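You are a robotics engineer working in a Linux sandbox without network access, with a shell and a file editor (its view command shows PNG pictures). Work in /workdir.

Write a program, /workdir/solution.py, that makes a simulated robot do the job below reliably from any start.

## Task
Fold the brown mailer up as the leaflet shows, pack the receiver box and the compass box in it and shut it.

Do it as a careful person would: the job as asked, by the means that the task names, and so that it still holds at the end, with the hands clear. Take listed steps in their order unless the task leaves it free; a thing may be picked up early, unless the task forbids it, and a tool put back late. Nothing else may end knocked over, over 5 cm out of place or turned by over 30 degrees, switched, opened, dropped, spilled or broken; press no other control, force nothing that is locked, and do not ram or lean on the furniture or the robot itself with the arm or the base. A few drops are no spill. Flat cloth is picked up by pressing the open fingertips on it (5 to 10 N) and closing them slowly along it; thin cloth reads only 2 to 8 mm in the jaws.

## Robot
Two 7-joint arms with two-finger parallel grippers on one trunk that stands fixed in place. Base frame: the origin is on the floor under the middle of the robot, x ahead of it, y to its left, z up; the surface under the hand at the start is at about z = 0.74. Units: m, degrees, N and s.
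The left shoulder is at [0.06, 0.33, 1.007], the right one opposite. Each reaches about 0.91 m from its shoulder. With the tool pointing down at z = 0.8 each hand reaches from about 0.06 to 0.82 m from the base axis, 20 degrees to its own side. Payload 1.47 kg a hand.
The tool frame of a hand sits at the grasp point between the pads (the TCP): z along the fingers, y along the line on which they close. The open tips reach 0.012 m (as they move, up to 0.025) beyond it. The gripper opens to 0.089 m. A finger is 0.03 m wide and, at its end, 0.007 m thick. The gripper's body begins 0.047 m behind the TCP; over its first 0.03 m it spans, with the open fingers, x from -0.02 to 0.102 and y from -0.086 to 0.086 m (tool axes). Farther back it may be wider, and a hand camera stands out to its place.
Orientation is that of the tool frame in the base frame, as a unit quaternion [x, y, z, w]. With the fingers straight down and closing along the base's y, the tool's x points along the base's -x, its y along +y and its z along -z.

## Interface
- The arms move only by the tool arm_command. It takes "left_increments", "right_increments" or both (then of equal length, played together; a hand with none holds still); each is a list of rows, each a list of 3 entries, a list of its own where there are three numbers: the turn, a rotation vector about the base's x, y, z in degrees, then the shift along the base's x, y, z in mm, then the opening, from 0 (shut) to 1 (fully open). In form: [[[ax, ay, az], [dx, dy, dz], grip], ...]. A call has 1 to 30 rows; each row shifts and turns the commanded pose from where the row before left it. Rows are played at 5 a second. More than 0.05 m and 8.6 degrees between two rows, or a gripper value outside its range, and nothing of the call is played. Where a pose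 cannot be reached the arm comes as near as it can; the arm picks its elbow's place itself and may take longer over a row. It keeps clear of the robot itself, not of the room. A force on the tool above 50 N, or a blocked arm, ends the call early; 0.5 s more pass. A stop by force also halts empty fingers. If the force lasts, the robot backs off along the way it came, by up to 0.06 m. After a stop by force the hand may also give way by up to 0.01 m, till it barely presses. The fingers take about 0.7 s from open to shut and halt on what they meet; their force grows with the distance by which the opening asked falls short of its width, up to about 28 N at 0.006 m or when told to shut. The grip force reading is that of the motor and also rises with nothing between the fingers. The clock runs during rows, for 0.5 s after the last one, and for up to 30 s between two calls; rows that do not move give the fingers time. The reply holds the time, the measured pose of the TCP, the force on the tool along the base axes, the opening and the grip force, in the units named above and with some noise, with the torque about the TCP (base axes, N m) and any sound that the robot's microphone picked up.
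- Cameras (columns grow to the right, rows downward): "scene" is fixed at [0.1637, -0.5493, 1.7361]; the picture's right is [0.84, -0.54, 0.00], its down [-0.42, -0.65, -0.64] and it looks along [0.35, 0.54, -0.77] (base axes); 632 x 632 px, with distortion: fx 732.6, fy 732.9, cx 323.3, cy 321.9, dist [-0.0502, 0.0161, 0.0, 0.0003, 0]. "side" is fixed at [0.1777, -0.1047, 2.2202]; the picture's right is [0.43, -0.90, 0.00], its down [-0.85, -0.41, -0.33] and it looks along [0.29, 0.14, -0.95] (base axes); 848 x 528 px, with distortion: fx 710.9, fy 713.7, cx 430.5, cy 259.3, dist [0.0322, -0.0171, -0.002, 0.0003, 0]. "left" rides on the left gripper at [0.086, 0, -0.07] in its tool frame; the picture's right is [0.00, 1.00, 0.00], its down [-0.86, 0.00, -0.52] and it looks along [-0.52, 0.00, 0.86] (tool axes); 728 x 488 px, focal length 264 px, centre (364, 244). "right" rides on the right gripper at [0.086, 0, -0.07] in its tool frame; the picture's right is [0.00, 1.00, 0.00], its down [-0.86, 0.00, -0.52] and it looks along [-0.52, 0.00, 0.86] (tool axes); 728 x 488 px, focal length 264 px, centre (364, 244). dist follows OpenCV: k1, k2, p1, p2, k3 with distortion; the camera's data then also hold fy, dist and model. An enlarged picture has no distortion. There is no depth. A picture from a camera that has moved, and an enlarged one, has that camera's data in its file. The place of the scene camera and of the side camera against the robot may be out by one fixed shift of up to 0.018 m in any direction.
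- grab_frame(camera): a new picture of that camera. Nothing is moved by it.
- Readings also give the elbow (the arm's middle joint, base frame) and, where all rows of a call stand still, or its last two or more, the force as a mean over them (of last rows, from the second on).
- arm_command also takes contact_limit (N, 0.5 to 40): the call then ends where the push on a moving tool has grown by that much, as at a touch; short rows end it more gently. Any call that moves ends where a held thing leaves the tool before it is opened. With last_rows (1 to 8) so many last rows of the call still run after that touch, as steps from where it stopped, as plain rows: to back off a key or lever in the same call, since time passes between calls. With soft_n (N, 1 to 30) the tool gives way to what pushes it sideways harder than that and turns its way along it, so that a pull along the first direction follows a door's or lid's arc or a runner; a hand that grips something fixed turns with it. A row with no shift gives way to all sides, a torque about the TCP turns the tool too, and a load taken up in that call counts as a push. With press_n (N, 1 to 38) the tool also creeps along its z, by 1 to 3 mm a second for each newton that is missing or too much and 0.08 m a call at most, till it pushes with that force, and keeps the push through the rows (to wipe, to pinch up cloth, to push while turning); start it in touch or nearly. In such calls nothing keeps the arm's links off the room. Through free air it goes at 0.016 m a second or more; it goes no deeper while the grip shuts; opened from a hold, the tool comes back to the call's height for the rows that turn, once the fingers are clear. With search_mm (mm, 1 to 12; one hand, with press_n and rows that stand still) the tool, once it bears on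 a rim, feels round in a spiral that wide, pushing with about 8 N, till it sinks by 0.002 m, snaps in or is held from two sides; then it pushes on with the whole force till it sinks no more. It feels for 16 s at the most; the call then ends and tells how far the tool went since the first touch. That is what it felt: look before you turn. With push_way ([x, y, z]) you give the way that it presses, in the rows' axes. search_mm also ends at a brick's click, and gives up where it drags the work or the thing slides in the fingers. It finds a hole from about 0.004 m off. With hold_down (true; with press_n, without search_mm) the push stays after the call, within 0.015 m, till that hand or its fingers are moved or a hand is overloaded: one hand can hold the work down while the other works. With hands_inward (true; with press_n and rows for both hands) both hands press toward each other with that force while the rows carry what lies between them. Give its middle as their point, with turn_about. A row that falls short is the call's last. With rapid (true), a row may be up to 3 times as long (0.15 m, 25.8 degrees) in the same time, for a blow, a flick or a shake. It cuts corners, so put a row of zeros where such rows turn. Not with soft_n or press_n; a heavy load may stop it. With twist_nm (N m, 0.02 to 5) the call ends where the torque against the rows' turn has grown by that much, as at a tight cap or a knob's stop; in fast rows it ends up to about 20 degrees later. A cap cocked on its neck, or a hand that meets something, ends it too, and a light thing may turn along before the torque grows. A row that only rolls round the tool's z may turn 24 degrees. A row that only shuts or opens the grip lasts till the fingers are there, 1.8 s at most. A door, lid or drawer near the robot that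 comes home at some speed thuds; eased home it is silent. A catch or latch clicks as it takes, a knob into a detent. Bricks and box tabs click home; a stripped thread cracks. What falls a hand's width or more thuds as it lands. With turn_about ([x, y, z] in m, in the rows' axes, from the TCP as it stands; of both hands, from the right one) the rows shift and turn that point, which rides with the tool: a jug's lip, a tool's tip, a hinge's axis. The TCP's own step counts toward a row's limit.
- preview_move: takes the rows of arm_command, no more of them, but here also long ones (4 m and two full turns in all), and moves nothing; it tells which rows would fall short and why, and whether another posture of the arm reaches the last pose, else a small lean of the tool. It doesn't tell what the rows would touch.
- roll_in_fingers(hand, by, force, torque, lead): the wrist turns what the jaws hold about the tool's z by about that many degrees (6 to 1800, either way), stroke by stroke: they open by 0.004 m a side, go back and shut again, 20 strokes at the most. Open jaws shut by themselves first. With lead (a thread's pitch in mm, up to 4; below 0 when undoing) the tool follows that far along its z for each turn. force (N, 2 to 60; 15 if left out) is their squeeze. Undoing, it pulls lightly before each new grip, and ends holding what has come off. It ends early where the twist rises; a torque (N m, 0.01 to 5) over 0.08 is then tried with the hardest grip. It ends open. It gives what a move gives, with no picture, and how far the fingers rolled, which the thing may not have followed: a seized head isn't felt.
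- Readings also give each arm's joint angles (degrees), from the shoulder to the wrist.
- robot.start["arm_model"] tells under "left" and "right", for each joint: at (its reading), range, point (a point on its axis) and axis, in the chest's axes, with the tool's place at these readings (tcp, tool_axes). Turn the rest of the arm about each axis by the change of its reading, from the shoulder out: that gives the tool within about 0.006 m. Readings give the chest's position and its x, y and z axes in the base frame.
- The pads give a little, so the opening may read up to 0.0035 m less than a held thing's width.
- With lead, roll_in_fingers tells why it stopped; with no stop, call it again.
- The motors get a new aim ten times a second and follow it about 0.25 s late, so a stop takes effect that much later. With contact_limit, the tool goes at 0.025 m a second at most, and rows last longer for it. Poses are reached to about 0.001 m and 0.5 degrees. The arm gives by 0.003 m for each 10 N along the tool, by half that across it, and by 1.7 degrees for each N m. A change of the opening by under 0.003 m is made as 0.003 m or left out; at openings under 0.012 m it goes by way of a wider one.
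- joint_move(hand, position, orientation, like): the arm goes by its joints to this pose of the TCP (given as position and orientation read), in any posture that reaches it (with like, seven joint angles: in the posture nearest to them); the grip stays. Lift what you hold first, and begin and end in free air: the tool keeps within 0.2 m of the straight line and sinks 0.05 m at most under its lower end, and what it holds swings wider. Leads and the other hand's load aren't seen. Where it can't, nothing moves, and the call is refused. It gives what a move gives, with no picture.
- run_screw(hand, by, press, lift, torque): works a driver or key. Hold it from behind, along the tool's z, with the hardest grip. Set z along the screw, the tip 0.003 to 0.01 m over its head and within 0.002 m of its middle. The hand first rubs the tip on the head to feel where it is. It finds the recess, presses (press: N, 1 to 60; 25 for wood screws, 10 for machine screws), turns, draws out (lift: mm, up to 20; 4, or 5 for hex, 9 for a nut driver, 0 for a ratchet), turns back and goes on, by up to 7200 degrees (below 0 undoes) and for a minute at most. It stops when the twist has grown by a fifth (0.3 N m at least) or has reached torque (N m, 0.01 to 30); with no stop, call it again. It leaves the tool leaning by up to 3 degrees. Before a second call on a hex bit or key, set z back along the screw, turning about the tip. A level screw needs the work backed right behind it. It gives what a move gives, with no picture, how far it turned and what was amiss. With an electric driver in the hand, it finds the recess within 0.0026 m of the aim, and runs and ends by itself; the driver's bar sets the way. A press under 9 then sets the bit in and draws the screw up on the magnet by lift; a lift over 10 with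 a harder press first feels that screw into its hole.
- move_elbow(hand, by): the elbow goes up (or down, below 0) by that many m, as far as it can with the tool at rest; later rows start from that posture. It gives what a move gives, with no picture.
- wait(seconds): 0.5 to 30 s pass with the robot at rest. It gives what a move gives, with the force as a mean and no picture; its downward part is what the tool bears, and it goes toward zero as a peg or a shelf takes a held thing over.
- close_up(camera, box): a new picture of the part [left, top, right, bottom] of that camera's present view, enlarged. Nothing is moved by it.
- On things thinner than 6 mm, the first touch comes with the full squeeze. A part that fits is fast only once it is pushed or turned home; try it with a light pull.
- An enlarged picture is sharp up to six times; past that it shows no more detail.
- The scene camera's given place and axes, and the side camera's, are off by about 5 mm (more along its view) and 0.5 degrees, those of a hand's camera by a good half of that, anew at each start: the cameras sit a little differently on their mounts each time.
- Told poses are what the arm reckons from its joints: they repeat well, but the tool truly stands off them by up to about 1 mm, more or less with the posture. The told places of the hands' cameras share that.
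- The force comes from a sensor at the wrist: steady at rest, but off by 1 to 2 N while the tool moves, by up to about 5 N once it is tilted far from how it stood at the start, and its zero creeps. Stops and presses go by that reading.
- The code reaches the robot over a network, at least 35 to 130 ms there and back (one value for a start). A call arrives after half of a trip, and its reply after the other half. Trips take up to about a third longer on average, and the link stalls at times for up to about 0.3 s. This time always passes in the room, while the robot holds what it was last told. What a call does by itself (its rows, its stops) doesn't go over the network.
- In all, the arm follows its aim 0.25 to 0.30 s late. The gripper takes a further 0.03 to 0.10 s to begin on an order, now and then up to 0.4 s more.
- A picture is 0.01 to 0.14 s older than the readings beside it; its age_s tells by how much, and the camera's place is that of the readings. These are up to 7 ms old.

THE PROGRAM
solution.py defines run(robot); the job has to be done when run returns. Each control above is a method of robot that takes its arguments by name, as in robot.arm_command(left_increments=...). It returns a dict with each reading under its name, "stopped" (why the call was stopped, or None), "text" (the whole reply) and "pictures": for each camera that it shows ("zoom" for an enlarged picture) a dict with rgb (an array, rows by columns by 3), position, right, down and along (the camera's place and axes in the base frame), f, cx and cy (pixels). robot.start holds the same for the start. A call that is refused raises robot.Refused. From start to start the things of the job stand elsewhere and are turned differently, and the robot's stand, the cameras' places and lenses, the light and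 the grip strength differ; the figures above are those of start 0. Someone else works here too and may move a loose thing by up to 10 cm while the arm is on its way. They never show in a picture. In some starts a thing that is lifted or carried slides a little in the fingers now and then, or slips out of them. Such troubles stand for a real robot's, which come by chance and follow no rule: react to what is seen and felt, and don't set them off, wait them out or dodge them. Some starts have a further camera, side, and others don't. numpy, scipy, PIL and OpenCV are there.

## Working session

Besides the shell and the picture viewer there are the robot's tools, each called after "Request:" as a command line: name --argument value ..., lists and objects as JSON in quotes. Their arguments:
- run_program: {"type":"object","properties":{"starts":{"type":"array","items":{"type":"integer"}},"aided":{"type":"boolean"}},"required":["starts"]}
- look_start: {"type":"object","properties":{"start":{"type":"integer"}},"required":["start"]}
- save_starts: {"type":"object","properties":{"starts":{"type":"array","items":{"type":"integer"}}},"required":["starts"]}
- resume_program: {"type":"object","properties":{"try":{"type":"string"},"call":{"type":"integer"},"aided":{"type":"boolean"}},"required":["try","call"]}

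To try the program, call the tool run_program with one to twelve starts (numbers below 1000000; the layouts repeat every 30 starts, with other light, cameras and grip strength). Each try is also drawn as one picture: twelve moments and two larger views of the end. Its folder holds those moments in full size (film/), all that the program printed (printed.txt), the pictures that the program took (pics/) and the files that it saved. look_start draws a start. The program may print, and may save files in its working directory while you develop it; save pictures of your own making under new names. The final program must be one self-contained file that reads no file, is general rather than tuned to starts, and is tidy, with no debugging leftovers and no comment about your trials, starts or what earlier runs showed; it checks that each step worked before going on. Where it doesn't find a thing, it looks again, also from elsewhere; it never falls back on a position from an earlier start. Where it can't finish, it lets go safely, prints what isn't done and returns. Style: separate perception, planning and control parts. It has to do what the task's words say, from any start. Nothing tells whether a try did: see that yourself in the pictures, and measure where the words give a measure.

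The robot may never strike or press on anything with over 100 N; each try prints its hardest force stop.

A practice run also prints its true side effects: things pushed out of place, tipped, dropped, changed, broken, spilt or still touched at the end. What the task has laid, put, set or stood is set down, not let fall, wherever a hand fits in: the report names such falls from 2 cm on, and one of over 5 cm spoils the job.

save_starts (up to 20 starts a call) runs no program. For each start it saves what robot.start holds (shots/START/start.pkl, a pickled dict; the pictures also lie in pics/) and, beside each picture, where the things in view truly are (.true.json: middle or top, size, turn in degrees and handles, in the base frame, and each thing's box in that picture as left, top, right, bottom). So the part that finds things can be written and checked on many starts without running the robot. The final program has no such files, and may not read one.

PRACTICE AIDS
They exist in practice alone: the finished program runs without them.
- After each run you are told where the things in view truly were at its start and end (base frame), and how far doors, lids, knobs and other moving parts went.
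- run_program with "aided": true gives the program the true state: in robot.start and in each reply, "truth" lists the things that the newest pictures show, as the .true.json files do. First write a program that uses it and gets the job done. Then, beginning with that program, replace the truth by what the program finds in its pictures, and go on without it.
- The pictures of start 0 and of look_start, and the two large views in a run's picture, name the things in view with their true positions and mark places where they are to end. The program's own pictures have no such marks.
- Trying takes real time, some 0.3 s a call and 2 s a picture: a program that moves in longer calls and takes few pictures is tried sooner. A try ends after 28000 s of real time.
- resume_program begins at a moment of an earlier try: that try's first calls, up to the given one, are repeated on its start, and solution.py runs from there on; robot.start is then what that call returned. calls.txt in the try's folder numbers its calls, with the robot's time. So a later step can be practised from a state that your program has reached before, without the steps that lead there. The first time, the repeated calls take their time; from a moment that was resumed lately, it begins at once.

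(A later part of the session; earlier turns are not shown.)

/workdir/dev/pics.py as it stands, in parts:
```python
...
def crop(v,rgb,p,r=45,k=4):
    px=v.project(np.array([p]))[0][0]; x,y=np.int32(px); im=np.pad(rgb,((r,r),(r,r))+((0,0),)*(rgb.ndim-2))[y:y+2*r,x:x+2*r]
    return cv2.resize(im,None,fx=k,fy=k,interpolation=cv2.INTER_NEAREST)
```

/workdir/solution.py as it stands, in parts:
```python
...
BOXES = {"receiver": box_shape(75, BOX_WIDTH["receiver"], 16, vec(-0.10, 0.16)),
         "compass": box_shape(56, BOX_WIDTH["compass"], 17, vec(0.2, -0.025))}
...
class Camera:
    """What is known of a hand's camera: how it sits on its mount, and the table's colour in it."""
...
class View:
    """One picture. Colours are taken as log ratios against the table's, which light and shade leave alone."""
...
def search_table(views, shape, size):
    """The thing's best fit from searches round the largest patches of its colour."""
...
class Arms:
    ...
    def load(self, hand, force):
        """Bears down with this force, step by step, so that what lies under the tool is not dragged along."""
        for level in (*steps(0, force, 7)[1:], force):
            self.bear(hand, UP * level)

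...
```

```bash
cd /workdir; ls runs/076_start75/film runs/076_start75; python3 -c "
from PIL import Image
im=Image.open('runs/076_start75/film.png'); print(im.size)"; cat dev/mont.py
```

```text
runs/076_start75:
calls.txt
film
film.png
pics
printed.txt
solution.py

runs/076_start75/film:
00_0s.png
01_42s.png
02_97s.png
03_143s.png
04_201s.png
05_316s.png
06_458s.png
07_729s.png
08_853s.png
09_997s.png
10_1226s.png
11_1398s.png
(1280, 1000)
import sys,glob
from PIL import Image
def mont(fs,c=3,w=480,out='/workdir/pics/m.png'):
    ims=[Image.open(f) if isinstance(f,str) else Image.fromarray(f) for f in fs]; h=int(w*ims[0].size[1]/ims[0].size[0])
    W=Image.new('RGB',(w*c,h*((len(ims)+c-1)//c)))
    for i,im in enumerate(ims): W.paste(im.resize((w,h),Image.LANCZOS) if im.size!=(w,h) else im,(w*(i%c),h*(i//c)))
    W.save(out)
if __name__=='__main__': mont(sys.argv[3:],int(sys.argv[1]),int(sys.argv[2]))
```

View /workdir/runs/076_start75/film.png

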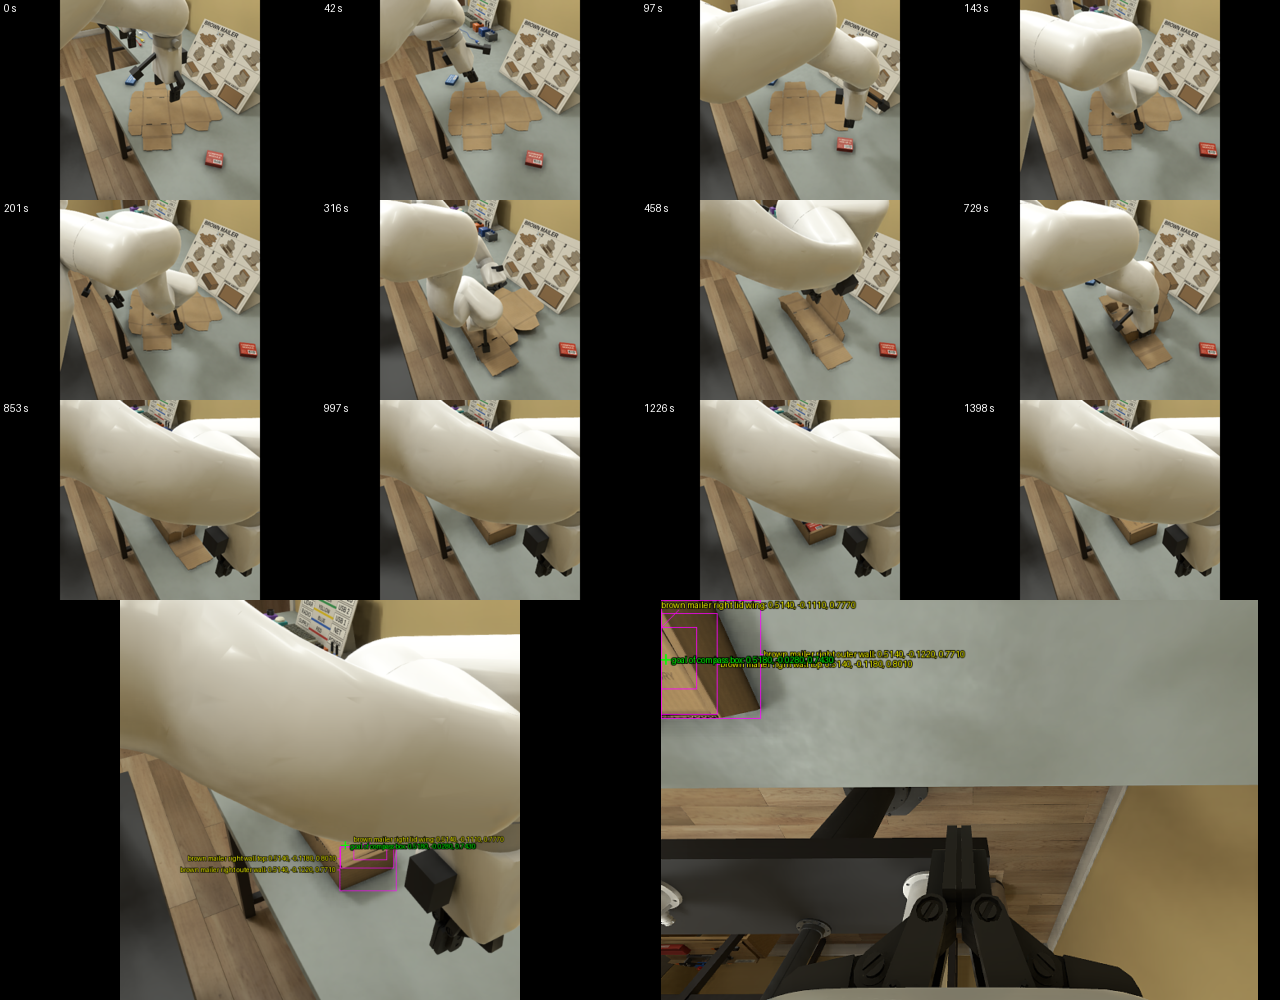

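```bash
cd /workdir && python3 - <<'EOF'
import glob,sys,os
from PIL import Image, ImageDraw
S=[75,60,61,62,63,64,66,67,68,79,81,86]
W=Image.new('RGB',(4*330,3*260))
for i,s in enumerate(S):
    fs=sorted(glob.glob(f'runs/076_start{s}/pics/*right*.png')+glob.glob(f'runs/076_start{s}/pics/*right*.jpg'),key=lambda f:int(os.path.basename(f).split('_')[0]))
    im=Image.open(fs[-1]).convert('RGB').crop((200,90,500,326)).resize((330,260),Image.LANCZOS)
    ImageDraw.Draw(im).text((4,4),f'{s} {os.path.basename(fs[-1])}',fill=(255,0,0))
    W.paste(im,(330*(i%4),260*(i//4)))
W.save('pics/ends76.png')
EOF
```

```text
(no output)
```

View /workdir/pics/ends76.png

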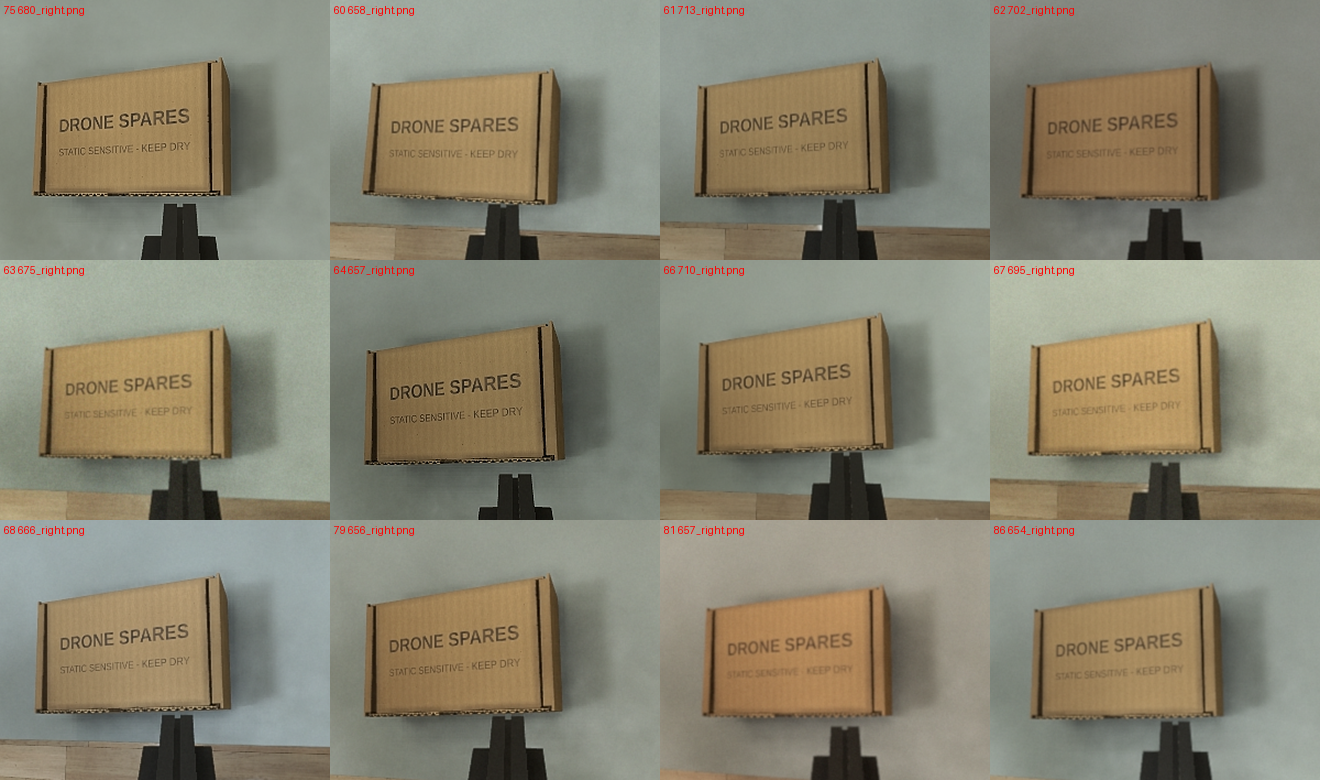

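```bash
cd /workdir && cmp solution.py final_v2.py && cmp solution.py runs/076_start68/solution.py && echo same; python3 - <<'EOF'
import glob,os,json
import numpy as np
exec(open('solution.py').read())
from PIL import Image
for s in (75,68):
    fs=sorted(glob.glob(f'runs/076_start{s}/pics/*right.png'),key=lambda f:int(os.path.basename(f).split('_')[0]))
    cam=Camera()
    for f in fs[1:9]:
        d=json.load(open(f[:-4]+'.json')); d['rgb']=np.array(Image.open(f).convert('RGB'))
        v=View(d,cam,np.array([[0,0,9000,1.]]))
        fit=search_table([v],BOXES['compass'],50); p=fit.state.place
        print(s,os.path.basename(f),round(p.x),round(p.y),round(p.yaw),fit.found,round(fit.share,2))
EOF
```

```text
same
75 010_right.png 559 -251 136 44 0.81
75 024_right.png 211 -168 54 8 0.24
75 028_right.png 560 -256 -44 24 1.0
75 032_right.png 557 -248 46 49 0.82
75 035_right.png 561 -253 46 23 0.55
75 050_right.png 569 -187 -37 53 1.0
75 058_right.png 569 -182 -37 42 1.0
75 062_right.png 568 -183 -37 51 0.91
68 010_right.png 646 -176 21 52 0.98
68 024_right.png 203 142 89 7 0.19
68 028_right.png 646 -179 21 16 1.0
68 032_right.png 644 -175 21 49 0.94
68 036_right.png 644 -174 21 42 1.0
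68 050_right.png 644 575 175 20 0.43
68 058_right.png 697 -236 21 42 1.0
68 080_right.png 699 -237 21 42 1.0
```

Request:
run_program --starts '[99,100,102,103,104,106,107,108,110,112,113,118]'

```text
start 99: the program ran to its end; ended at 1357 s after 607 calls; force stops 0; side effects: none; picture: runs/077_start99/film.png
truly, at the start (base frame, m): brown mailer middle [0.562, -0.048, 0.741], turned 21.0 degrees; receiver box middle [0.587, 0.32, 0.748], turned -157.0 degrees; brown mailer inside top [0.561, -0.045, 0.743], turned 21.0 degrees; compass box middle [0.606, -0.241, 0.748], turned -11.0 degrees; brown mailer left front ear middle [0.485, -0.168, 0.741], turned to -0.0 degrees (shut 90.0, open 0.0); brown mailer left inner wall middle [0.386, -0.115, 0.741], turned to -0.0 degrees (shut 90.0, open 0.0); brown mailer left wall top middle [0.416, -0.103, 0.741], turned to -0.0 degrees (shut 90.0, open 0.0); brown mailer left outer wall middle [0.447, -0.092, 0.741], turned to -0.0 degrees (shut 90.0, open 0.0); brown mailer front wall middle [0.592, -0.129, 0.741], turned to 0.0 degrees (shut 90.0, open 0.0); brown mailer left back ear middle [0.425, -0.01, 0.741], turned to 0.0 degrees (shut 90.0, open 0.0); red plug middle [0.742, 0.71, 0.746], turned -180.0 degrees; brown mailer back wall middle [0.532, 0.032, 0.741], turned to -0.0 degrees (shut 90.0, open 0.0); brown mailer left lid wing middle [0.405, 0.075, 0.741], turned to 0.0 degrees (shut 90.0, open 0.0); brown mailer right front ear middle [0.7, -0.087, 0.741], turned to -0.0 degrees (shut 90.0, open 0.0)
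truly, at the end (base frame, m): brown mailer middle [0.517, -0.024, 0.741], turned -87.0 degrees; receiver box middle [0.517, 0.006, 0.751], turned -176.0 degrees; brown mailer inside top [0.521, -0.023, 0.743], turned -87.0 degrees; compass box middle [0.52, -0.055, 0.751], turned -177.0 degrees; brown mailer right wall top middle [0.523, -0.114, 0.801], turned to 88.3 degrees (shut 90.0, open 0.0); brown mailer right front ear middle [0.491, -0.116, 0.77], turned to 89.5 degrees (shut 90.0, open 0.0); brown mailer right outer wall middle [0.523, -0.117, 0.771], turned to 89.5 degrees (shut 90.0, open 0.0); brown mailer right inner wall middle [0.522, -0.11, 0.772], turned to 91.0 degrees (shut 90.0, open 0.0); brown mailer right lid wing middle [0.523, -0.106, 0.777], turned to 89.0 degrees (shut 90.0, open 0.0); brown mailer right back ear middle [0.554, -0.112, 0.769], turned to 89.5 degrees (shut 90.0, open 0.0); brown mailer left wall top middle [0.512, 0.066, 0.8], turned to 90.5 degrees (shut 90.0, open 0.0); brown mailer left front ear middle [0.48, 0.064, 0.77], turned to 89.5 degrees (shut 90.0, open 0.0); brown mailer left outer wall middle [0.512, 0.07, 0.771], turned to 89.5 degrees (shut 90.0, open 0.0); ball bearing middle [0.745, -0.505, 0.763], turned -90.0 degrees; brown mailer left inner wall middle [0.512, 0.063, 0.771], turned to 88.8 degrees (shut 90.0, open 0.0); brown mailer left lid wing middle [0.513, 0.059, 0.777], turned to 89.0 degrees (shut 90.0, open 0.0)
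truly, parts that move: brown mailer left front ear turns from 90 (shut) to 0 (open) degrees: -0 at the start, -11.8 to 152.7 on the way, 89.5 at the end; brown mailer left inner wall turns from 90 (shut) to 0 (open) degrees: -0 at the start, -0 to 109 on the way, 88.8 at the end; brown mailer left wall top turns from 90 (shut) to 0 (open) degrees: -0 at the start, -0 to 99.1 on the way, 90.5 at the end; brown mailer left outer wall turns from 90 (shut) to 0 (open) degrees: -0 at the start, -0 to 94.2 on the way, 89.5 at the end; brown mailer front wall turns from 90 (shut) to 0 (open) degrees: 0 at the start, 0 to 140.5 on the way, 89.3 at the end; brown mailer left back ear turns from 90 (shut) to 0 (open) degrees: 0 at the start, -14.1 to 150.6 on the way, 89.5 at the end; brown mailer back wall turns from 90 (shut) to 0 (open) degrees: -0 at the start, -0 to 142.8 on the way, 91.1 at the end; brown mailer left lid wing turns from 90 (shut) to 0 (open) degrees: 0 at the start, -22.3 to 146.9 on the way, 89 at the end
The mailer is folded, packed and shut.

start 100: the program ran to its end; ended at 1395 s after 608 calls; force stops 0; side effects: none; picture: runs/077_start100/film.png
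truly, at the start (base frame, m): brown mailer middle [0.451, -0.001, 0.741], turned -102.0 degrees; receiver box middle [0.549, 0.267, 0.748], turned 141.0 degrees; brown mailer inside top [0.455, -0.002, 0.743], turned -102.0 degrees; compass box middle [0.529, -0.313, 0.748], turned 0.0 degrees; brown mailer left wall top middle [0.484, 0.151, 0.741], turned to 0.0 degrees (shut 90.0, open 0.0); brown mailer left front ear middle [0.393, 0.129, 0.741], turned to -0.0 degrees (shut 90.0, open 0.0); brown mailer left outer wall middle [0.477, 0.119, 0.741], turned to -0.0 degrees (shut 90.0, open 0.0); brown mailer left inner wall middle [0.491, 0.183, 0.741], turned to 0.0 degrees (shut 90.0, open 0.0); brown mailer left back ear middle [0.558, 0.093, 0.741], turned to 0.0 degrees (shut 90.0, open 0.0); brown mailer front wall middle [0.367, 0.017, 0.741], turned to 0.0 degrees (shut 90.0, open 0.0); brown mailer right inner wall middle [0.41, -0.185, 0.741], turned to 0.0 degrees (shut 90.0, open 0.0); brown mailer right wall top middle [0.417, -0.153, 0.741], turned to 0.0 degrees (shut 90.0, open 0.0); brown mailer right outer wall middle [0.424, -0.121, 0.741], turned to -0.0 degrees (shut 90.0, open 0.0); brown mailer back wall middle [0.535, -0.019, 0.741], turned to -0.0 degrees (shut 90.0, open 0.0); brown mailer right back ear middle [0.509, -0.131, 0.741], turned to 0.0 degrees (shut 90.0, open 0.0); brown mailer right front ear middle [0.343, -0.095, 0.741], turned to -0.0 degrees (shut 90.0, open 0.0)
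truly, at the end (base frame, m): brown mailer middle [0.511, 0.049, 0.741], turned -89.0 degrees; receiver box middle [0.51, 0.079, 0.751], turned 1.0 degrees; brown mailer inside top [0.515, 0.049, 0.743], turned -89.0 degrees; compass box middle [0.511, 0.016, 0.751], turned -179.0 degrees; brown mailer left wall top middle [0.51, 0.139, 0.801], turned to 88.4 degrees (shut 90.0, open 0.0); brown mailer left front ear middle [0.478, 0.138, 0.77], turned to 89.5 degrees (shut 90.0, open 0.0); brown mailer left outer wall middle [0.51, 0.142, 0.771], turned to 89.5 degrees (shut 90.0, open 0.0); brown mailer left inner wall middle [0.51, 0.135, 0.772], turned to 90.9 degrees (shut 90.0, open 0.0); brown mailer left lid wing middle [0.51, 0.131, 0.777], turned to 89.0 degrees (shut 90.0, open 0.0); brown mailer left back ear middle [0.541, 0.139, 0.769], turned to 89.5 degrees (shut 90.0, open 0.0); ball bearing middle [0.695, -0.555, 0.763], turned -90.0 degrees; brown mailer lid middle [0.512, 0.049, 0.798], turned to 91.2 degrees (shut 90.0, open 0.0); brown mailer right wall top middle [0.513, -0.041, 0.801], turned to 88.3 degrees (shut 90.0, open 0.0); brown mailer front wall middle [0.454, 0.048, 0.771], turned to 89.2 degrees (shut 90.0, open 0.0); brown mailer tuck flap middle [0.457, 0.048, 0.77], turned to 88.4 degrees (shut 90.0, open 0.0); brown mailer right front ear middle [0.481, -0.042, 0.77], turned to 89.5 degrees (shut 90.0, open 0.0)
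truly, parts that move: brown mailer left wall top turns from 90 (shut) to 0 (open) degrees: 0 at the start, 0 to 98.5 on the way, 88.4 at the end; brown mailer left front ear turns from 90 (shut) to 0 (open) degrees: -0 at the start, -13.3 to 152.7 on the way, 89.5 at the end; brown mailer left outer wall turns from 90 (shut) to 0 (open) degrees: -0 at the start, -0 to 94.1 on the way, 89.5 at the end; brown mailer left inner wall turns from 90 (shut) to 0 (open) degrees: 0 at the start, 0 to 108.3 on the way, 90.9 at the end; brown mailer left back ear turns from 90 (shut) to 0 (open) degrees: 0 at the start, -14 to 149.1 on the way, 89.5 at the end; brown mailer front wall turns from 90 (shut) to 0 (open) degrees: 0 at the start, 0 to 141.2 on the way, 89.2 at the end; brown mailer right inner wall turns from 90 (shut) to 0 (open) degrees: 0 at the start, 0 to 108.6 on the way, 91 at the end; brown mailer right wall top turns from 90 (shut) to 0 (open) degrees: 0 at the start, -0.8 to 99.1 on the way, 88.3 at the end
The mailer is folded, packed and shut.

start 102: the program ran to its end; ended at 1324 s after 583 calls; force stops 0; side effects: none; picture: runs/077_start102/film.png
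truly, at the start (base frame, m): brown mailer middle [0.577, -0.115, 0.741], turned 31.0 degrees; receiver box middle [0.643, 0.324, 0.748], turned -11.0 degrees; brown mailer inside top [0.574, -0.112, 0.743], turned 31.0 degrees; compass box middle [0.6, -0.392, 0.748], turned 44.0 degrees; brown mailer left inner wall middle [0.416, -0.213, 0.741], turned to -0.0 degrees (shut 90.0, open 0.0); brown mailer left wall top middle [0.444, -0.197, 0.741], turned to -0.0 degrees (shut 90.0, open 0.0); brown mailer left outer wall middle [0.472, -0.179, 0.741], turned to -0.0 degrees (shut 90.0, open 0.0); brown mailer left back ear middle [0.434, -0.103, 0.741], turned to 0.0 degrees (shut 90.0, open 0.0); brown mailer left front ear middle [0.523, -0.247, 0.741], turned to -0.0 degrees (shut 90.0, open 0.0); brown mailer tuck flap middle [0.446, 0.099, 0.741], turned to -0.0 degrees (shut 90.0, open 0.0); brown mailer left lid wing middle [0.399, -0.023, 0.741], turned to 0.0 degrees (shut 90.0, open 0.0); brown mailer lid middle [0.488, 0.03, 0.741], turned to -0.0 degrees (shut 90.0, open 0.0); brown mailer back wall middle [0.532, -0.042, 0.741], turned to -0.0 degrees (shut 90.0, open 0.0); brown mailer front wall middle [0.621, -0.189, 0.741], turned to 0.0 degrees (shut 90.0, open 0.0); brown mailer right lid wing middle [0.576, 0.085, 0.741], turned to 0.0 degrees (shut 90.0, open 0.0); brown mailer right back ear middle [0.63, 0.017, 0.741], turned to 0.0 degrees (shut 90.0, open 0.0)
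truly, at the end (base frame, m): brown mailer middle [0.525, -0.024, 0.741], turned -89.0 degrees; receiver box middle [0.522, 0.008, 0.751], turned -179.0 degrees; brown mailer inside top [0.529, -0.024, 0.743], turned -89.0 degrees; compass box middle [0.522, -0.055, 0.751], turned -179.0 degrees; brown mailer right wall top middle [0.526, -0.114, 0.801], turned to 90.1 degrees (shut 90.0, open 0.0); brown mailer right front ear middle [0.494, -0.114, 0.77], turned to 89.5 degrees (shut 90.0, open 0.0); brown mailer right outer wall middle [0.526, -0.117, 0.771], turned to 89.5 degrees (shut 90.0, open 0.0); brown mailer right inner wall middle [0.526, -0.11, 0.772], turned to 89.2 degrees (shut 90.0, open 0.0); brown mailer right lid wing middle [0.526, -0.106, 0.777], turned to 89.0 degrees (shut 90.0, open 0.0); brown mailer right back ear middle [0.557, -0.114, 0.769], turned to 89.5 degrees (shut 90.0, open 0.0); brown mailer left wall top middle [0.524, 0.066, 0.801], turned to 87.5 degrees (shut 90.0, open 0.0); brown mailer left front ear middle [0.492, 0.066, 0.77], turned to 89.5 degrees (shut 90.0, open 0.0); brown mailer left outer wall middle [0.524, 0.07, 0.771], turned to 89.5 degrees (shut 90.0, open 0.0); brown mailer left inner wall middle [0.524, 0.063, 0.772], turned to 91.8 degrees (shut 90.0, open 0.0); brown mailer left lid wing middle [0.524, 0.059, 0.777], turned to 89.0 degrees (shut 90.0, open 0.0); brown mailer left back ear middle [0.555, 0.067, 0.769], turned to 89.5 degrees (shut 90.0, open 0.0)
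truly, parts that move: brown mailer left inner wall turns from 90 (shut) to 0 (open) degrees: -0 at the start, -0 to 107.5 on the way, 91.8 at the end; brown mailer left wall top turns from 90 (shut) to 0 (open) degrees: -0 at the start, -0 to 99 on the way, 87.5 at the end; brown mailer left outer wall turns from 90 (shut) to 0 (open) degrees: -0 at the start, -0 to 94.3 on the way, 89.5 at the end; brown mailer left back ear turns from 90 (shut) to 0 (open) degrees: 0 at the start, -13 to 148.3 on the way, 89.5 at the end; brown mailer left front ear turns from 90 (shut) to 0 (open) degrees: -0 at the start, -11 to 151.8 on the way, 89.5 at the end; brown mailer tuck flap turns from 90 (shut) to 0 (open) degrees: -0 at the start, -0.7 to 107.4 on the way, 88.3 at the end; brown mailer left lid wing turns from 90 (shut) to 0 (open) degrees: 0 at the start, -21.9 to 143.1 on the way, 89 at the end; brown mailer lid turns from 90 (shut) to 0 (open) degrees: -0 at the start, -2.6 to 91.2 on the way, 91.2 at the end
The mailer is folded, packed and shut.

start 103: the program ran to its end; ended at 1760 s after 741 calls; force stops 0; side effects: none; picture: runs/077_start103/film.png
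truly, at the start (base frame, m): brown mailer middle [0.511, 0.092, 0.741], turned -18.0 degrees; receiver box middle [0.49, 0.423, 0.748], turned 50.0 degrees; brown mailer inside top [0.512, 0.095, 0.743], turned -18.0 degrees; compass box middle [0.567, -0.185, 0.748], turned -139.0 degrees; brown mailer front wall middle [0.484, 0.01, 0.741], turned to 0.0 degrees (shut 90.0, open 0.0); brown mailer right front ear middle [0.594, -0.024, 0.741], turned to -0.0 degrees (shut 90.0, open 0.0); brown mailer left front ear middle [0.375, 0.047, 0.741], turned to -0.0 degrees (shut 90.0, open 0.0); brown mailer left lid wing middle [0.465, 0.287, 0.741], turned to 0.0 degrees (shut 90.0, open 0.0); brown mailer left back ear middle [0.428, 0.208, 0.741], turned to 0.0 degrees (shut 90.0, open 0.0); brown mailer lid middle [0.564, 0.254, 0.741], turned to -0.0 degrees (shut 90.0, open 0.0); brown mailer right outer wall middle [0.628, 0.053, 0.741], turned to -0.0 degrees (shut 90.0, open 0.0); brown mailer left outer wall middle [0.394, 0.13, 0.741], turned to -0.0 degrees (shut 90.0, open 0.0); brown mailer tuck flap middle [0.589, 0.33, 0.741], turned to -0.0 degrees (shut 90.0, open 0.0); brown mailer back wall middle [0.537, 0.174, 0.741], turned to -0.0 degrees (shut 90.0, open 0.0); brown mailer right wall top middle [0.659, 0.043, 0.741], turned to 0.0 degrees (shut 90.0, open 0.0); brown mailer left wall top middle [0.362, 0.14, 0.741], turned to -0.0 degrees (shut 90.0, open 0.0)
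truly, at the end (base frame, m): brown mailer middle [0.509, -0.019, 0.741], turned -90.0 degrees; receiver box middle [0.508, 0.015, 0.751], turned 0.0 degrees; brown mailer inside top [0.513, -0.019, 0.743], turned -90.0 degrees; compass box middle [0.51, -0.047, 0.751], turned 1.0 degrees; brown mailer right wall top middle [0.509, -0.109, 0.801], turned to 88.1 degrees (shut 90.0, open 0.0); ball bearing middle [0.695, -0.455, 0.763], turned -90.0 degrees; brown mailer right front ear middle [0.477, -0.109, 0.77], turned to 89.5 degrees (shut 90.0, open 0.0); brown mailer right outer wall middle [0.509, -0.112, 0.771], turned to 89.5 degrees (shut 90.0, open 0.0); brown mailer right inner wall middle [0.509, -0.105, 0.772], turned to 91.2 degrees (shut 90.0, open 0.0); brown mailer right lid wing middle [0.51, -0.101, 0.777], turned to 89.0 degrees (shut 90.0, open 0.0); brown mailer right back ear middle [0.54, -0.109, 0.769], turned to 89.5 degrees (shut 90.0, open 0.0); brown mailer left wall top middle [0.509, 0.072, 0.801], turned to 87.4 degrees (shut 90.0, open 0.0); ball bearing middle [0.695, -0.56, 0.763], turned -90.0 degrees; brown mailer left front ear middle [0.477, 0.071, 0.77], turned to 89.5 degrees (shut 90.0, open 0.0); brown mailer left outer wall middle [0.509, 0.075, 0.771], turned to 89.5 degrees (shut 90.0, open 0.0); brown mailer left inner wall middle [0.509, 0.068, 0.772], turned to 91.9 degrees (shut 90.0, open 0.0)
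truly, parts that move: brown mailer front wall turns from 90 (shut) to 0 (open) degrees: 0 at the start, 0 to 144.7 on the way, 89.5 at the end; brown mailer right front ear turns from 90 (shut) to 0 (open) degrees: -0 at the start, -23.3 to 152.1 on the way, 89.5 at the end; brown mailer left front ear turns from 90 (shut) to 0 (open) degrees: -0 at the start, -23.3 to 150.8 on the way, 89.5 at the end; brown mailer left lid wing turns from 90 (shut) to 0 (open) degrees: 0 at the start, -23.5 to 145.6 on the way, 89 at the end; brown mailer left back ear turns from 90 (shut) to 0 (open) degrees: 0 at the start, -13.3 to 151.7 on the way, 89.5 at the end; brown mailer lid turns from 90 (shut) to 0 (open) degrees: -0 at the start, -2.5 to 91.5 on the way, 91.5 at the end; brown mailer right outer wall turns from 90 (shut) to 0 (open) degrees: -0 at the start, -0 to 90.4 on the way, 89.5 at the end; brown mailer left outer wall turns from 90 (shut) to 0 (open) degrees: -0 at the start, -0 to 93.8 on the way, 89.5 at the end
Trying to shut the lid: the lid stands at 53 degrees.
Trying to shut the lid: the lid stands at 53 degrees.
Trying to shut the lid: the lid stands at 53 degrees.
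The mailer is folded, packed and shut.

start 104: the program ran to its end; ended at 1402 s after 600 calls; force stops 0; side effects: none; picture: runs/077_start104/film.png
truly, at the start (base frame, m): brown mailer middle [0.543, 0.124, 0.741], turned -56.0 degrees; receiver box middle [0.531, 0.391, 0.748], turned -152.0 degrees; brown mailer inside top [0.547, 0.127, 0.743], turned -56.0 degrees; compass box middle [0.55, -0.223, 0.748], turned -30.0 degrees; brown mailer right front ear middle [0.537, -0.018, 0.741], turned to -0.0 degrees (shut 90.0, open 0.0); brown mailer front wall middle [0.472, 0.076, 0.741], turned to 0.0 degrees (shut 90.0, open 0.0); brown mailer right outer wall middle [0.612, 0.022, 0.741], turned to -0.0 degrees (shut 90.0, open 0.0); brown mailer right wall top middle [0.63, -0.005, 0.741], turned to 0.0 degrees (shut 90.0, open 0.0); brown mailer right inner wall middle [0.648, -0.032, 0.741], turned to 0.0 degrees (shut 90.0, open 0.0); brown mailer left inner wall middle [0.438, 0.28, 0.741], turned to 0.0 degrees (shut 90.0, open 0.0); brown mailer left wall top middle [0.456, 0.254, 0.741], turned to 0.0 degrees (shut 90.0, open 0.0); brown mailer left front ear middle [0.409, 0.172, 0.741], turned to -0.0 degrees (shut 90.0, open 0.0); brown mailer right back ear middle [0.678, 0.076, 0.741], turned to 0.0 degrees (shut 90.0, open 0.0); brown mailer left outer wall middle [0.474, 0.226, 0.741], turned to -0.0 degrees (shut 90.0, open 0.0); brown mailer left back ear middle [0.549, 0.267, 0.741], turned to 0.0 degrees (shut 90.0, open 0.0); brown mailer back wall middle [0.615, 0.172, 0.741], turned to -0.0 degrees (shut 90.0, open 0.0)
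truly, at the end (base frame, m): brown mailer middle [0.508, -0.004, 0.741], turned -89.0 degrees; receiver box middle [0.508, 0.03, 0.751], turned -179.0 degrees; brown mailer inside top [0.512, -0.004, 0.743], turned -89.0 degrees; compass box middle [0.507, -0.036, 0.751], turned 0.0 degrees; ball bearing middle [0.695, -0.455, 0.763], turned -90.0 degrees; brown mailer right wall top middle [0.509, -0.094, 0.801], turned to 88.7 degrees (shut 90.0, open 0.0); brown mailer left wall top middle [0.507, 0.086, 0.801], turned to 87.2 degrees (shut 90.0, open 0.0); brown mailer right front ear middle [0.477, -0.095, 0.77], turned to 89.5 degrees (shut 90.0, open 0.0); brown mailer right outer wall middle [0.509, -0.098, 0.771], turned to 89.5 degrees (shut 90.0, open 0.0); brown mailer left front ear middle [0.475, 0.086, 0.77], turned to 89.5 degrees (shut 90.0, open 0.0); brown mailer right inner wall middle [0.509, -0.091, 0.772], turned to 90.6 degrees (shut 90.0, open 0.0); brown mailer right lid wing middle [0.51, -0.087, 0.777], turned to 89.0 degrees (shut 90.0, open 0.0); brown mailer left outer wall middle [0.507, 0.089, 0.771], turned to 89.5 degrees (shut 90.0, open 0.0); ball bearing middle [0.695, -0.56, 0.763], turned -90.0 degrees; brown mailer left inner wall middle [0.507, 0.082, 0.772], turned to 92.1 degrees (shut 90.0, open 0.0); brown mailer left lid wing middle [0.508, 0.078, 0.777], turned to 89.0 degrees (shut 90.0, open 0.0)
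truly, parts that move: brown mailer right front ear turns from 90 (shut) to 0 (open) degrees: -0 at the start, -14.7 to 150.7 on the way, 89.5 at the end; brown mailer front wall turns from 90 (shut) to 0 (open) degrees: 0 at the start, 0 to 141.9 on the way, 89.2 at the end; brown mailer right outer wall turns from 90 (shut) to 0 (open) degrees: -0 at the start, -0 to 90.4 on the way, 89.5 at the end; brown mailer right wall top turns from 90 (shut) to 0 (open) degrees: 0 at the start, -0.8 to 99 on the way, 88.7 at the end; brown mailer right inner wall turns from 90 (shut) to 0 (open) degrees: 0 at the start, 0 to 107.3 on the way, 90.6 at the end; brown mailer left inner wall turns from 90 (shut) to 0 (open) degrees: 0 at the start, 0 to 109.9 on the way, 92.1 at the end; brown mailer left wall top turns from 90 (shut) to 0 (open) degrees: 0 at the start, 0 to 98.6 on the way, 87.2 at the end; brown mailer left front ear turns from 90 (shut) to 0 (open) degrees: -0 at the start, -14.7 to 152.8 on the way, 89.5 at the end
The mailer is folded, packed and shut.

start 106: the program ran to its end; ended at 1452 s after 644 calls; force stops 0; side effects: none; picture: runs/077_start106/film.png
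truly, at the start (base frame, m): brown mailer middle [0.535, -0.164, 0.741], turned -19.0 degrees; receiver box middle [0.546, 0.268, 0.748], turned -92.0 degrees; brown mailer inside top [0.536, -0.16, 0.743], turned -19.0 degrees; compass box middle [0.552, -0.41, 0.748], turned -15.0 degrees; brown mailer left lid wing middle [0.493, 0.032, 0.741], turned to 0.0 degrees (shut 90.0, open 0.0); brown mailer front wall middle [0.507, -0.245, 0.741], turned to 0.0 degrees (shut 90.0, open 0.0); brown mailer left front ear middle [0.398, -0.207, 0.741], turned to -0.0 degrees (shut 90.0, open 0.0); brown mailer left back ear middle [0.454, -0.047, 0.741], turned to 0.0 degrees (shut 90.0, open 0.0); brown mailer tuck flap middle [0.617, 0.073, 0.741], turned to -0.0 degrees (shut 90.0, open 0.0); brown mailer lid middle [0.59, -0.003, 0.741], turned to -0.0 degrees (shut 90.0, open 0.0); brown mailer right front ear middle [0.616, -0.282, 0.741], turned to -0.0 degrees (shut 90.0, open 0.0); brown mailer back wall middle [0.563, -0.083, 0.741], turned to -0.0 degrees (shut 90.0, open 0.0); brown mailer left outer wall middle [0.418, -0.124, 0.741], turned to -0.0 degrees (shut 90.0, open 0.0); brown mailer left wall top middle [0.387, -0.113, 0.741], turned to -0.0 degrees (shut 90.0, open 0.0); brown mailer left inner wall middle [0.357, -0.103, 0.741], turned to -0.0 degrees (shut 90.0, open 0.0); brown mailer right outer wall middle [0.651, -0.204, 0.741], turned to -0.0 degrees (shut 90.0, open 0.0)
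truly, at the end (base frame, m): brown mailer middle [0.516, 0.0, 0.741], turned -88.0 degrees; receiver box middle [0.514, 0.035, 0.751], turned -177.0 degrees; brown mailer inside top [0.52, 0.0, 0.743], turned -88.0 degrees; compass box middle [0.518, -0.031, 0.751], turned -178.0 degrees; brown mailer left wall top middle [0.512, 0.09, 0.801], turned to 87.4 degrees (shut 90.0, open 0.0); brown mailer right wall top middle [0.52, -0.09, 0.801], turned to 88.9 degrees (shut 90.0, open 0.0); brown mailer right front ear middle [0.488, -0.092, 0.77], turned to 89.5 degrees (shut 90.0, open 0.0); brown mailer left front ear middle [0.481, 0.088, 0.77], turned to 89.5 degrees (shut 90.0, open 0.0); brown mailer left outer wall middle [0.512, 0.093, 0.771], turned to 89.5 degrees (shut 90.0, open 0.0); brown mailer right outer wall middle [0.52, -0.094, 0.771], turned to 89.5 degrees (shut 90.0, open 0.0); brown mailer left inner wall middle [0.513, 0.086, 0.772], turned to 91.9 degrees (shut 90.0, open 0.0); brown mailer left lid wing middle [0.513, 0.082, 0.777], turned to 89.0 degrees (shut 90.0, open 0.0); brown mailer right inner wall middle [0.52, -0.087, 0.772], turned to 90.4 degrees (shut 90.0, open 0.0); brown mailer right lid wing middle [0.52, -0.083, 0.777], turned to 89.0 degrees (shut 90.0, open 0.0); brown mailer left back ear middle [0.543, 0.091, 0.769], turned to 89.5 degrees (shut 90.0, open 0.0); brown mailer right back ear middle [0.551, -0.089, 0.769], turned to 89.5 degrees (shut 90.0, open 0.0)
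truly, parts that move: brown mailer left lid wing turns from 90 (shut) to 0 (open) degrees: 0 at the start, -22.3 to 145.4 on the way, 89 at the end; brown mailer front wall turns from 90 (shut) to 0 (open) degrees: 0 at the start, 0 to 141.9 on the way, 89.2 at the end; brown mailer left front ear turns from 90 (shut) to 0 (open) degrees: -0 at the start, -14.7 to 151.9 on the way, 89.5 at the end; brown mailer left back ear turns from 90 (shut) to 0 (open) degrees: 0 at the start, -12.9 to 149.6 on the way, 89.5 at the end; brown mailer tuck flap turns from 90 (shut) to 0 (open) degrees: -0 at the start, -0 to 112.5 on the way, 88.4 at the end; brown mailer lid turns from 90 (shut) to 0 (open) degrees: -0 at the start, -2.4 to 91.2 on the way, 91.2 at the end; brown mailer right front ear turns from 90 (shut) to 0 (open) degrees: -0 at the start, -14.7 to 150.4 on the way, 89.5 at the end; brown mailer back wall turns from 90 (shut) to 0 (open) degrees: -0 at the start, -0 to 142.3 on the way, 91.2 at the end
The mailer is folded, packed and shut.

start 107: the program ran to its end; ended at 1392 s after 600 calls; force stops 0; side effects: none; picture: runs/077_start107/film.png
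truly, at the start (base frame, m): brown mailer middle [0.591, -0.026, 0.741], turned -13.0 degrees; receiver box middle [0.598, 0.345, 0.748], turned 108.0 degrees; brown mailer inside top [0.592, -0.022, 0.743], turned -13.0 degrees; compass box middle [0.675, -0.291, 0.748], turned -55.0 degrees; brown mailer front wall middle [0.572, -0.11, 0.741], turned to 0.0 degrees (shut 90.0, open 0.0); brown mailer left front ear middle [0.461, -0.084, 0.741], turned to -0.0 degrees (shut 90.0, open 0.0); brown mailer right front ear middle [0.685, -0.134, 0.741], turned to -0.0 degrees (shut 90.0, open 0.0); brown mailer left outer wall middle [0.471, 0.001, 0.741], turned to -0.0 degrees (shut 90.0, open 0.0); brown mailer right outer wall middle [0.711, -0.053, 0.741], turned to -0.0 degrees (shut 90.0, open 0.0); brown mailer left wall top middle [0.439, 0.008, 0.741], turned to -0.0 degrees (shut 90.0, open 0.0); brown mailer right wall top middle [0.743, -0.061, 0.741], turned to 0.0 degrees (shut 90.0, open 0.0); brown mailer left inner wall middle [0.408, 0.015, 0.741], turned to -0.0 degrees (shut 90.0, open 0.0); brown mailer right inner wall middle [0.775, -0.068, 0.741], turned to 0.0 degrees (shut 90.0, open 0.0); ball bearing middle [0.795, -0.505, 0.763], turned -90.0 degrees; brown mailer back wall middle [0.61, 0.058, 0.741], turned to -0.0 degrees (shut 90.0, open 0.0); brown mailer left back ear middle [0.498, 0.082, 0.741], turned to 0.0 degrees (shut 90.0, open 0.0)
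truly, at the end (base frame, m): brown mailer middle [0.527, -0.022, 0.741], turned -90.0 degrees; receiver box middle [0.525, 0.014, 0.751], turned 1.0 degrees; brown mailer inside top [0.531, -0.022, 0.743], turned -90.0 degrees; compass box middle [0.527, -0.052, 0.751], turned 0.0 degrees; brown mailer right wall top middle [0.527, -0.112, 0.8], turned to 91.4 degrees (shut 90.0, open 0.0); brown mailer right front ear middle [0.495, -0.112, 0.77], turned to 89.5 degrees (shut 90.0, open 0.0); brown mailer right outer wall middle [0.527, -0.115, 0.771], turned to 89.5 degrees (shut 90.0, open 0.0); brown mailer right inner wall middle [0.527, -0.108, 0.771], turned to 87.9 degrees (shut 90.0, open 0.0); brown mailer right lid wing middle [0.527, -0.104, 0.777], turned to 89.0 degrees (shut 90.0, open 0.0); brown mailer right back ear middle [0.558, -0.112, 0.769], turned to 89.5 degrees (shut 90.0, open 0.0); brown mailer left wall top middle [0.527, 0.068, 0.801], turned to 88.6 degrees (shut 90.0, open 0.0); brown mailer left front ear middle [0.495, 0.068, 0.77], turned to 89.5 degrees (shut 90.0, open 0.0); brown mailer left outer wall middle [0.527, 0.072, 0.771], turned to 89.5 degrees (shut 90.0, open 0.0); brown mailer left inner wall middle [0.527, 0.065, 0.772], turned to 90.7 degrees (shut 90.0, open 0.0); brown mailer left lid wing middle [0.527, 0.061, 0.777], turned to 89.0 degrees (shut 90.0, open 0.0); brown mailer left back ear middle [0.558, 0.068, 0.769], turned to 89.5 degrees (shut 90.0, open 0.0)
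truly, parts that move: brown mailer front wall turns from 90 (shut) to 0 (open) degrees: 0 at the start, 0 to 141.1 on the way, 89.2 at the end; brown mailer left front ear turns from 90 (shut) to 0 (open) degrees: -0 at the start, -13.1 to 151.8 on the way, 89.5 at the end; brown mailer right front ear turns from 90 (shut) to 0 (open) degrees: -0 at the start, -13.1 to 153.4 on the way, 89.5 at the end; brown mailer left outer wall turns from 90 (shut) to 0 (open) degrees: -0 at the start, -0 to 93.7 on the way, 89.5 at the end; brown mailer right outer wall turns from 90 (shut) to 0 (open) degrees: -0 at the start, -0 to 90.4 on the way, 89.5 at the end; brown mailer left wall top turns from 90 (shut) to 0 (open) degrees: -0 at the start, -0 to 98.7 on the way, 88.6 at the end; brown mailer right wall top turns from 90 (shut) to 0 (open) degrees: 0 at the start, -0.7 to 99.2 on the way, 91.4 at the end; brown mailer left inner wall turns from 90 (shut) to 0 (open) degrees: -0 at the start, -0 to 109 on the way, 90.7 at the end
The mailer is folded, packed and shut.

start 108: the program ran to its end; ended at 1390 s after 601 calls; force stops 0; side effects: none; picture: runs/077_start108/film.png
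truly, at the start (base frame, m): brown mailer middle [0.55, -0.076, 0.741], turned -9.0 degrees; receiver box middle [0.556, 0.267, 0.748], turned -15.0 degrees; brown mailer inside top [0.551, -0.072, 0.743], turned -9.0 degrees; compass box middle [0.592, -0.363, 0.748], turned -57.0 degrees; brown mailer left lid wing middle [0.475, 0.109, 0.741], turned to 0.0 degrees (shut 90.0, open 0.0); brown mailer tuck flap middle [0.59, 0.172, 0.741], turned to -0.0 degrees (shut 90.0, open 0.0); brown mailer lid middle [0.577, 0.092, 0.741], turned to -0.0 degrees (shut 90.0, open 0.0); brown mailer left back ear middle [0.45, 0.025, 0.741], turned to 0.0 degrees (shut 90.0, open 0.0); brown mailer back wall middle [0.564, 0.009, 0.741], turned to -0.0 degrees (shut 90.0, open 0.0); brown mailer right lid wing middle [0.68, 0.076, 0.741], turned to 0.0 degrees (shut 90.0, open 0.0); brown mailer left outer wall middle [0.429, -0.057, 0.741], turned to -0.0 degrees (shut 90.0, open 0.0); brown mailer left wall top middle [0.396, -0.052, 0.741], turned to -0.0 degrees (shut 90.0, open 0.0); brown mailer left inner wall middle [0.364, -0.046, 0.741], turned to -0.0 degrees (shut 90.0, open 0.0); brown mailer right back ear middle [0.677, -0.011, 0.741], turned to 0.0 degrees (shut 90.0, open 0.0); brown mailer left front ear middle [0.423, -0.142, 0.741], turned to -0.0 degrees (shut 90.0, open 0.0); brown mailer right outer wall middle [0.671, -0.096, 0.741], turned to -0.0 degrees (shut 90.0, open 0.0)
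truly, at the end (base frame, m): brown mailer middle [0.513, 0.001, 0.741], turned -90.0 degrees; receiver box middle [0.51, 0.035, 0.751], turned -180.0 degrees; brown mailer inside top [0.517, 0.001, 0.743], turned -90.0 degrees; compass box middle [0.513, -0.028, 0.751], turned -1.0 degrees; brown mailer left wall top middle [0.513, 0.091, 0.801], turned to 86.3 degrees (shut 90.0, open 0.0); brown mailer right wall top middle [0.513, -0.089, 0.801], turned to 88.8 degrees (shut 90.0, open 0.0); brown mailer left front ear middle [0.481, 0.091, 0.77], turned to 89.5 degrees (shut 90.0, open 0.0); brown mailer right front ear middle [0.481, -0.089, 0.77], turned to 89.5 degrees (shut 90.0, open 0.0); brown mailer left outer wall middle [0.513, 0.095, 0.771], turned to 89.5 degrees (shut 90.0, open 0.0); brown mailer right outer wall middle [0.513, -0.093, 0.771], turned to 89.5 degrees (shut 90.0, open 0.0); brown mailer left inner wall middle [0.513, 0.087, 0.772], turned to 92.9 degrees (shut 90.0, open 0.0); brown mailer left lid wing middle [0.514, 0.083, 0.777], turned to 89.0 degrees (shut 90.0, open 0.0); brown mailer right inner wall middle [0.513, -0.085, 0.772], turned to 90.5 degrees (shut 90.0, open 0.0); brown mailer right lid wing middle [0.514, -0.081, 0.777], turned to 89.0 degrees (shut 90.0, open 0.0); brown mailer left back ear middle [0.544, 0.091, 0.769], turned to 89.5 degrees (shut 90.0, open 0.0); brown mailer right back ear middle [0.544, -0.089, 0.769], turned to 89.5 degrees (shut 90.0, open 0.0)
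truly, parts that move: brown mailer left lid wing turns from 90 (shut) to 0 (open) degrees: 0 at the start, -23 to 145.5 on the way, 89 at the end; brown mailer tuck flap turns from 90 (shut) to 0 (open) degrees: -0 at the start, -0.6 to 108.3 on the way, 88.3 at the end; brown mailer lid turns from 90 (shut) to 0 (open) degrees: -0 at the start, -2.5 to 91.3 on the way, 91.3 at the end; brown mailer left back ear turns from 90 (shut) to 0 (open) degrees: 0 at the start, -12.3 to 149.8 on the way, 89.5 at the end; brown mailer back wall turns from 90 (shut) to 0 (open) degrees: -0 at the start, -0 to 142 on the way, 91.1 at the end; brown mailer right lid wing turns from 90 (shut) to 0 (open) degrees: 0 at the start, 0 to 148.1 on the way, 89 at the end; brown mailer left outer wall turns from 90 (shut) to 0 (open) degrees: -0 at the start, -0 to 94.7 on the way, 89.5 at the end; brown mailer left wall top turns from 90 (shut) to 0 (open) degrees: -0 at the start, -0 to 98 on the way, 86.3 at the end
The mailer is folded, packed and shut.

start 110: the program ran to its end; ended at 1338 s after 601 calls; force stops 0; side effects: none; picture: runs/077_start110/film.png
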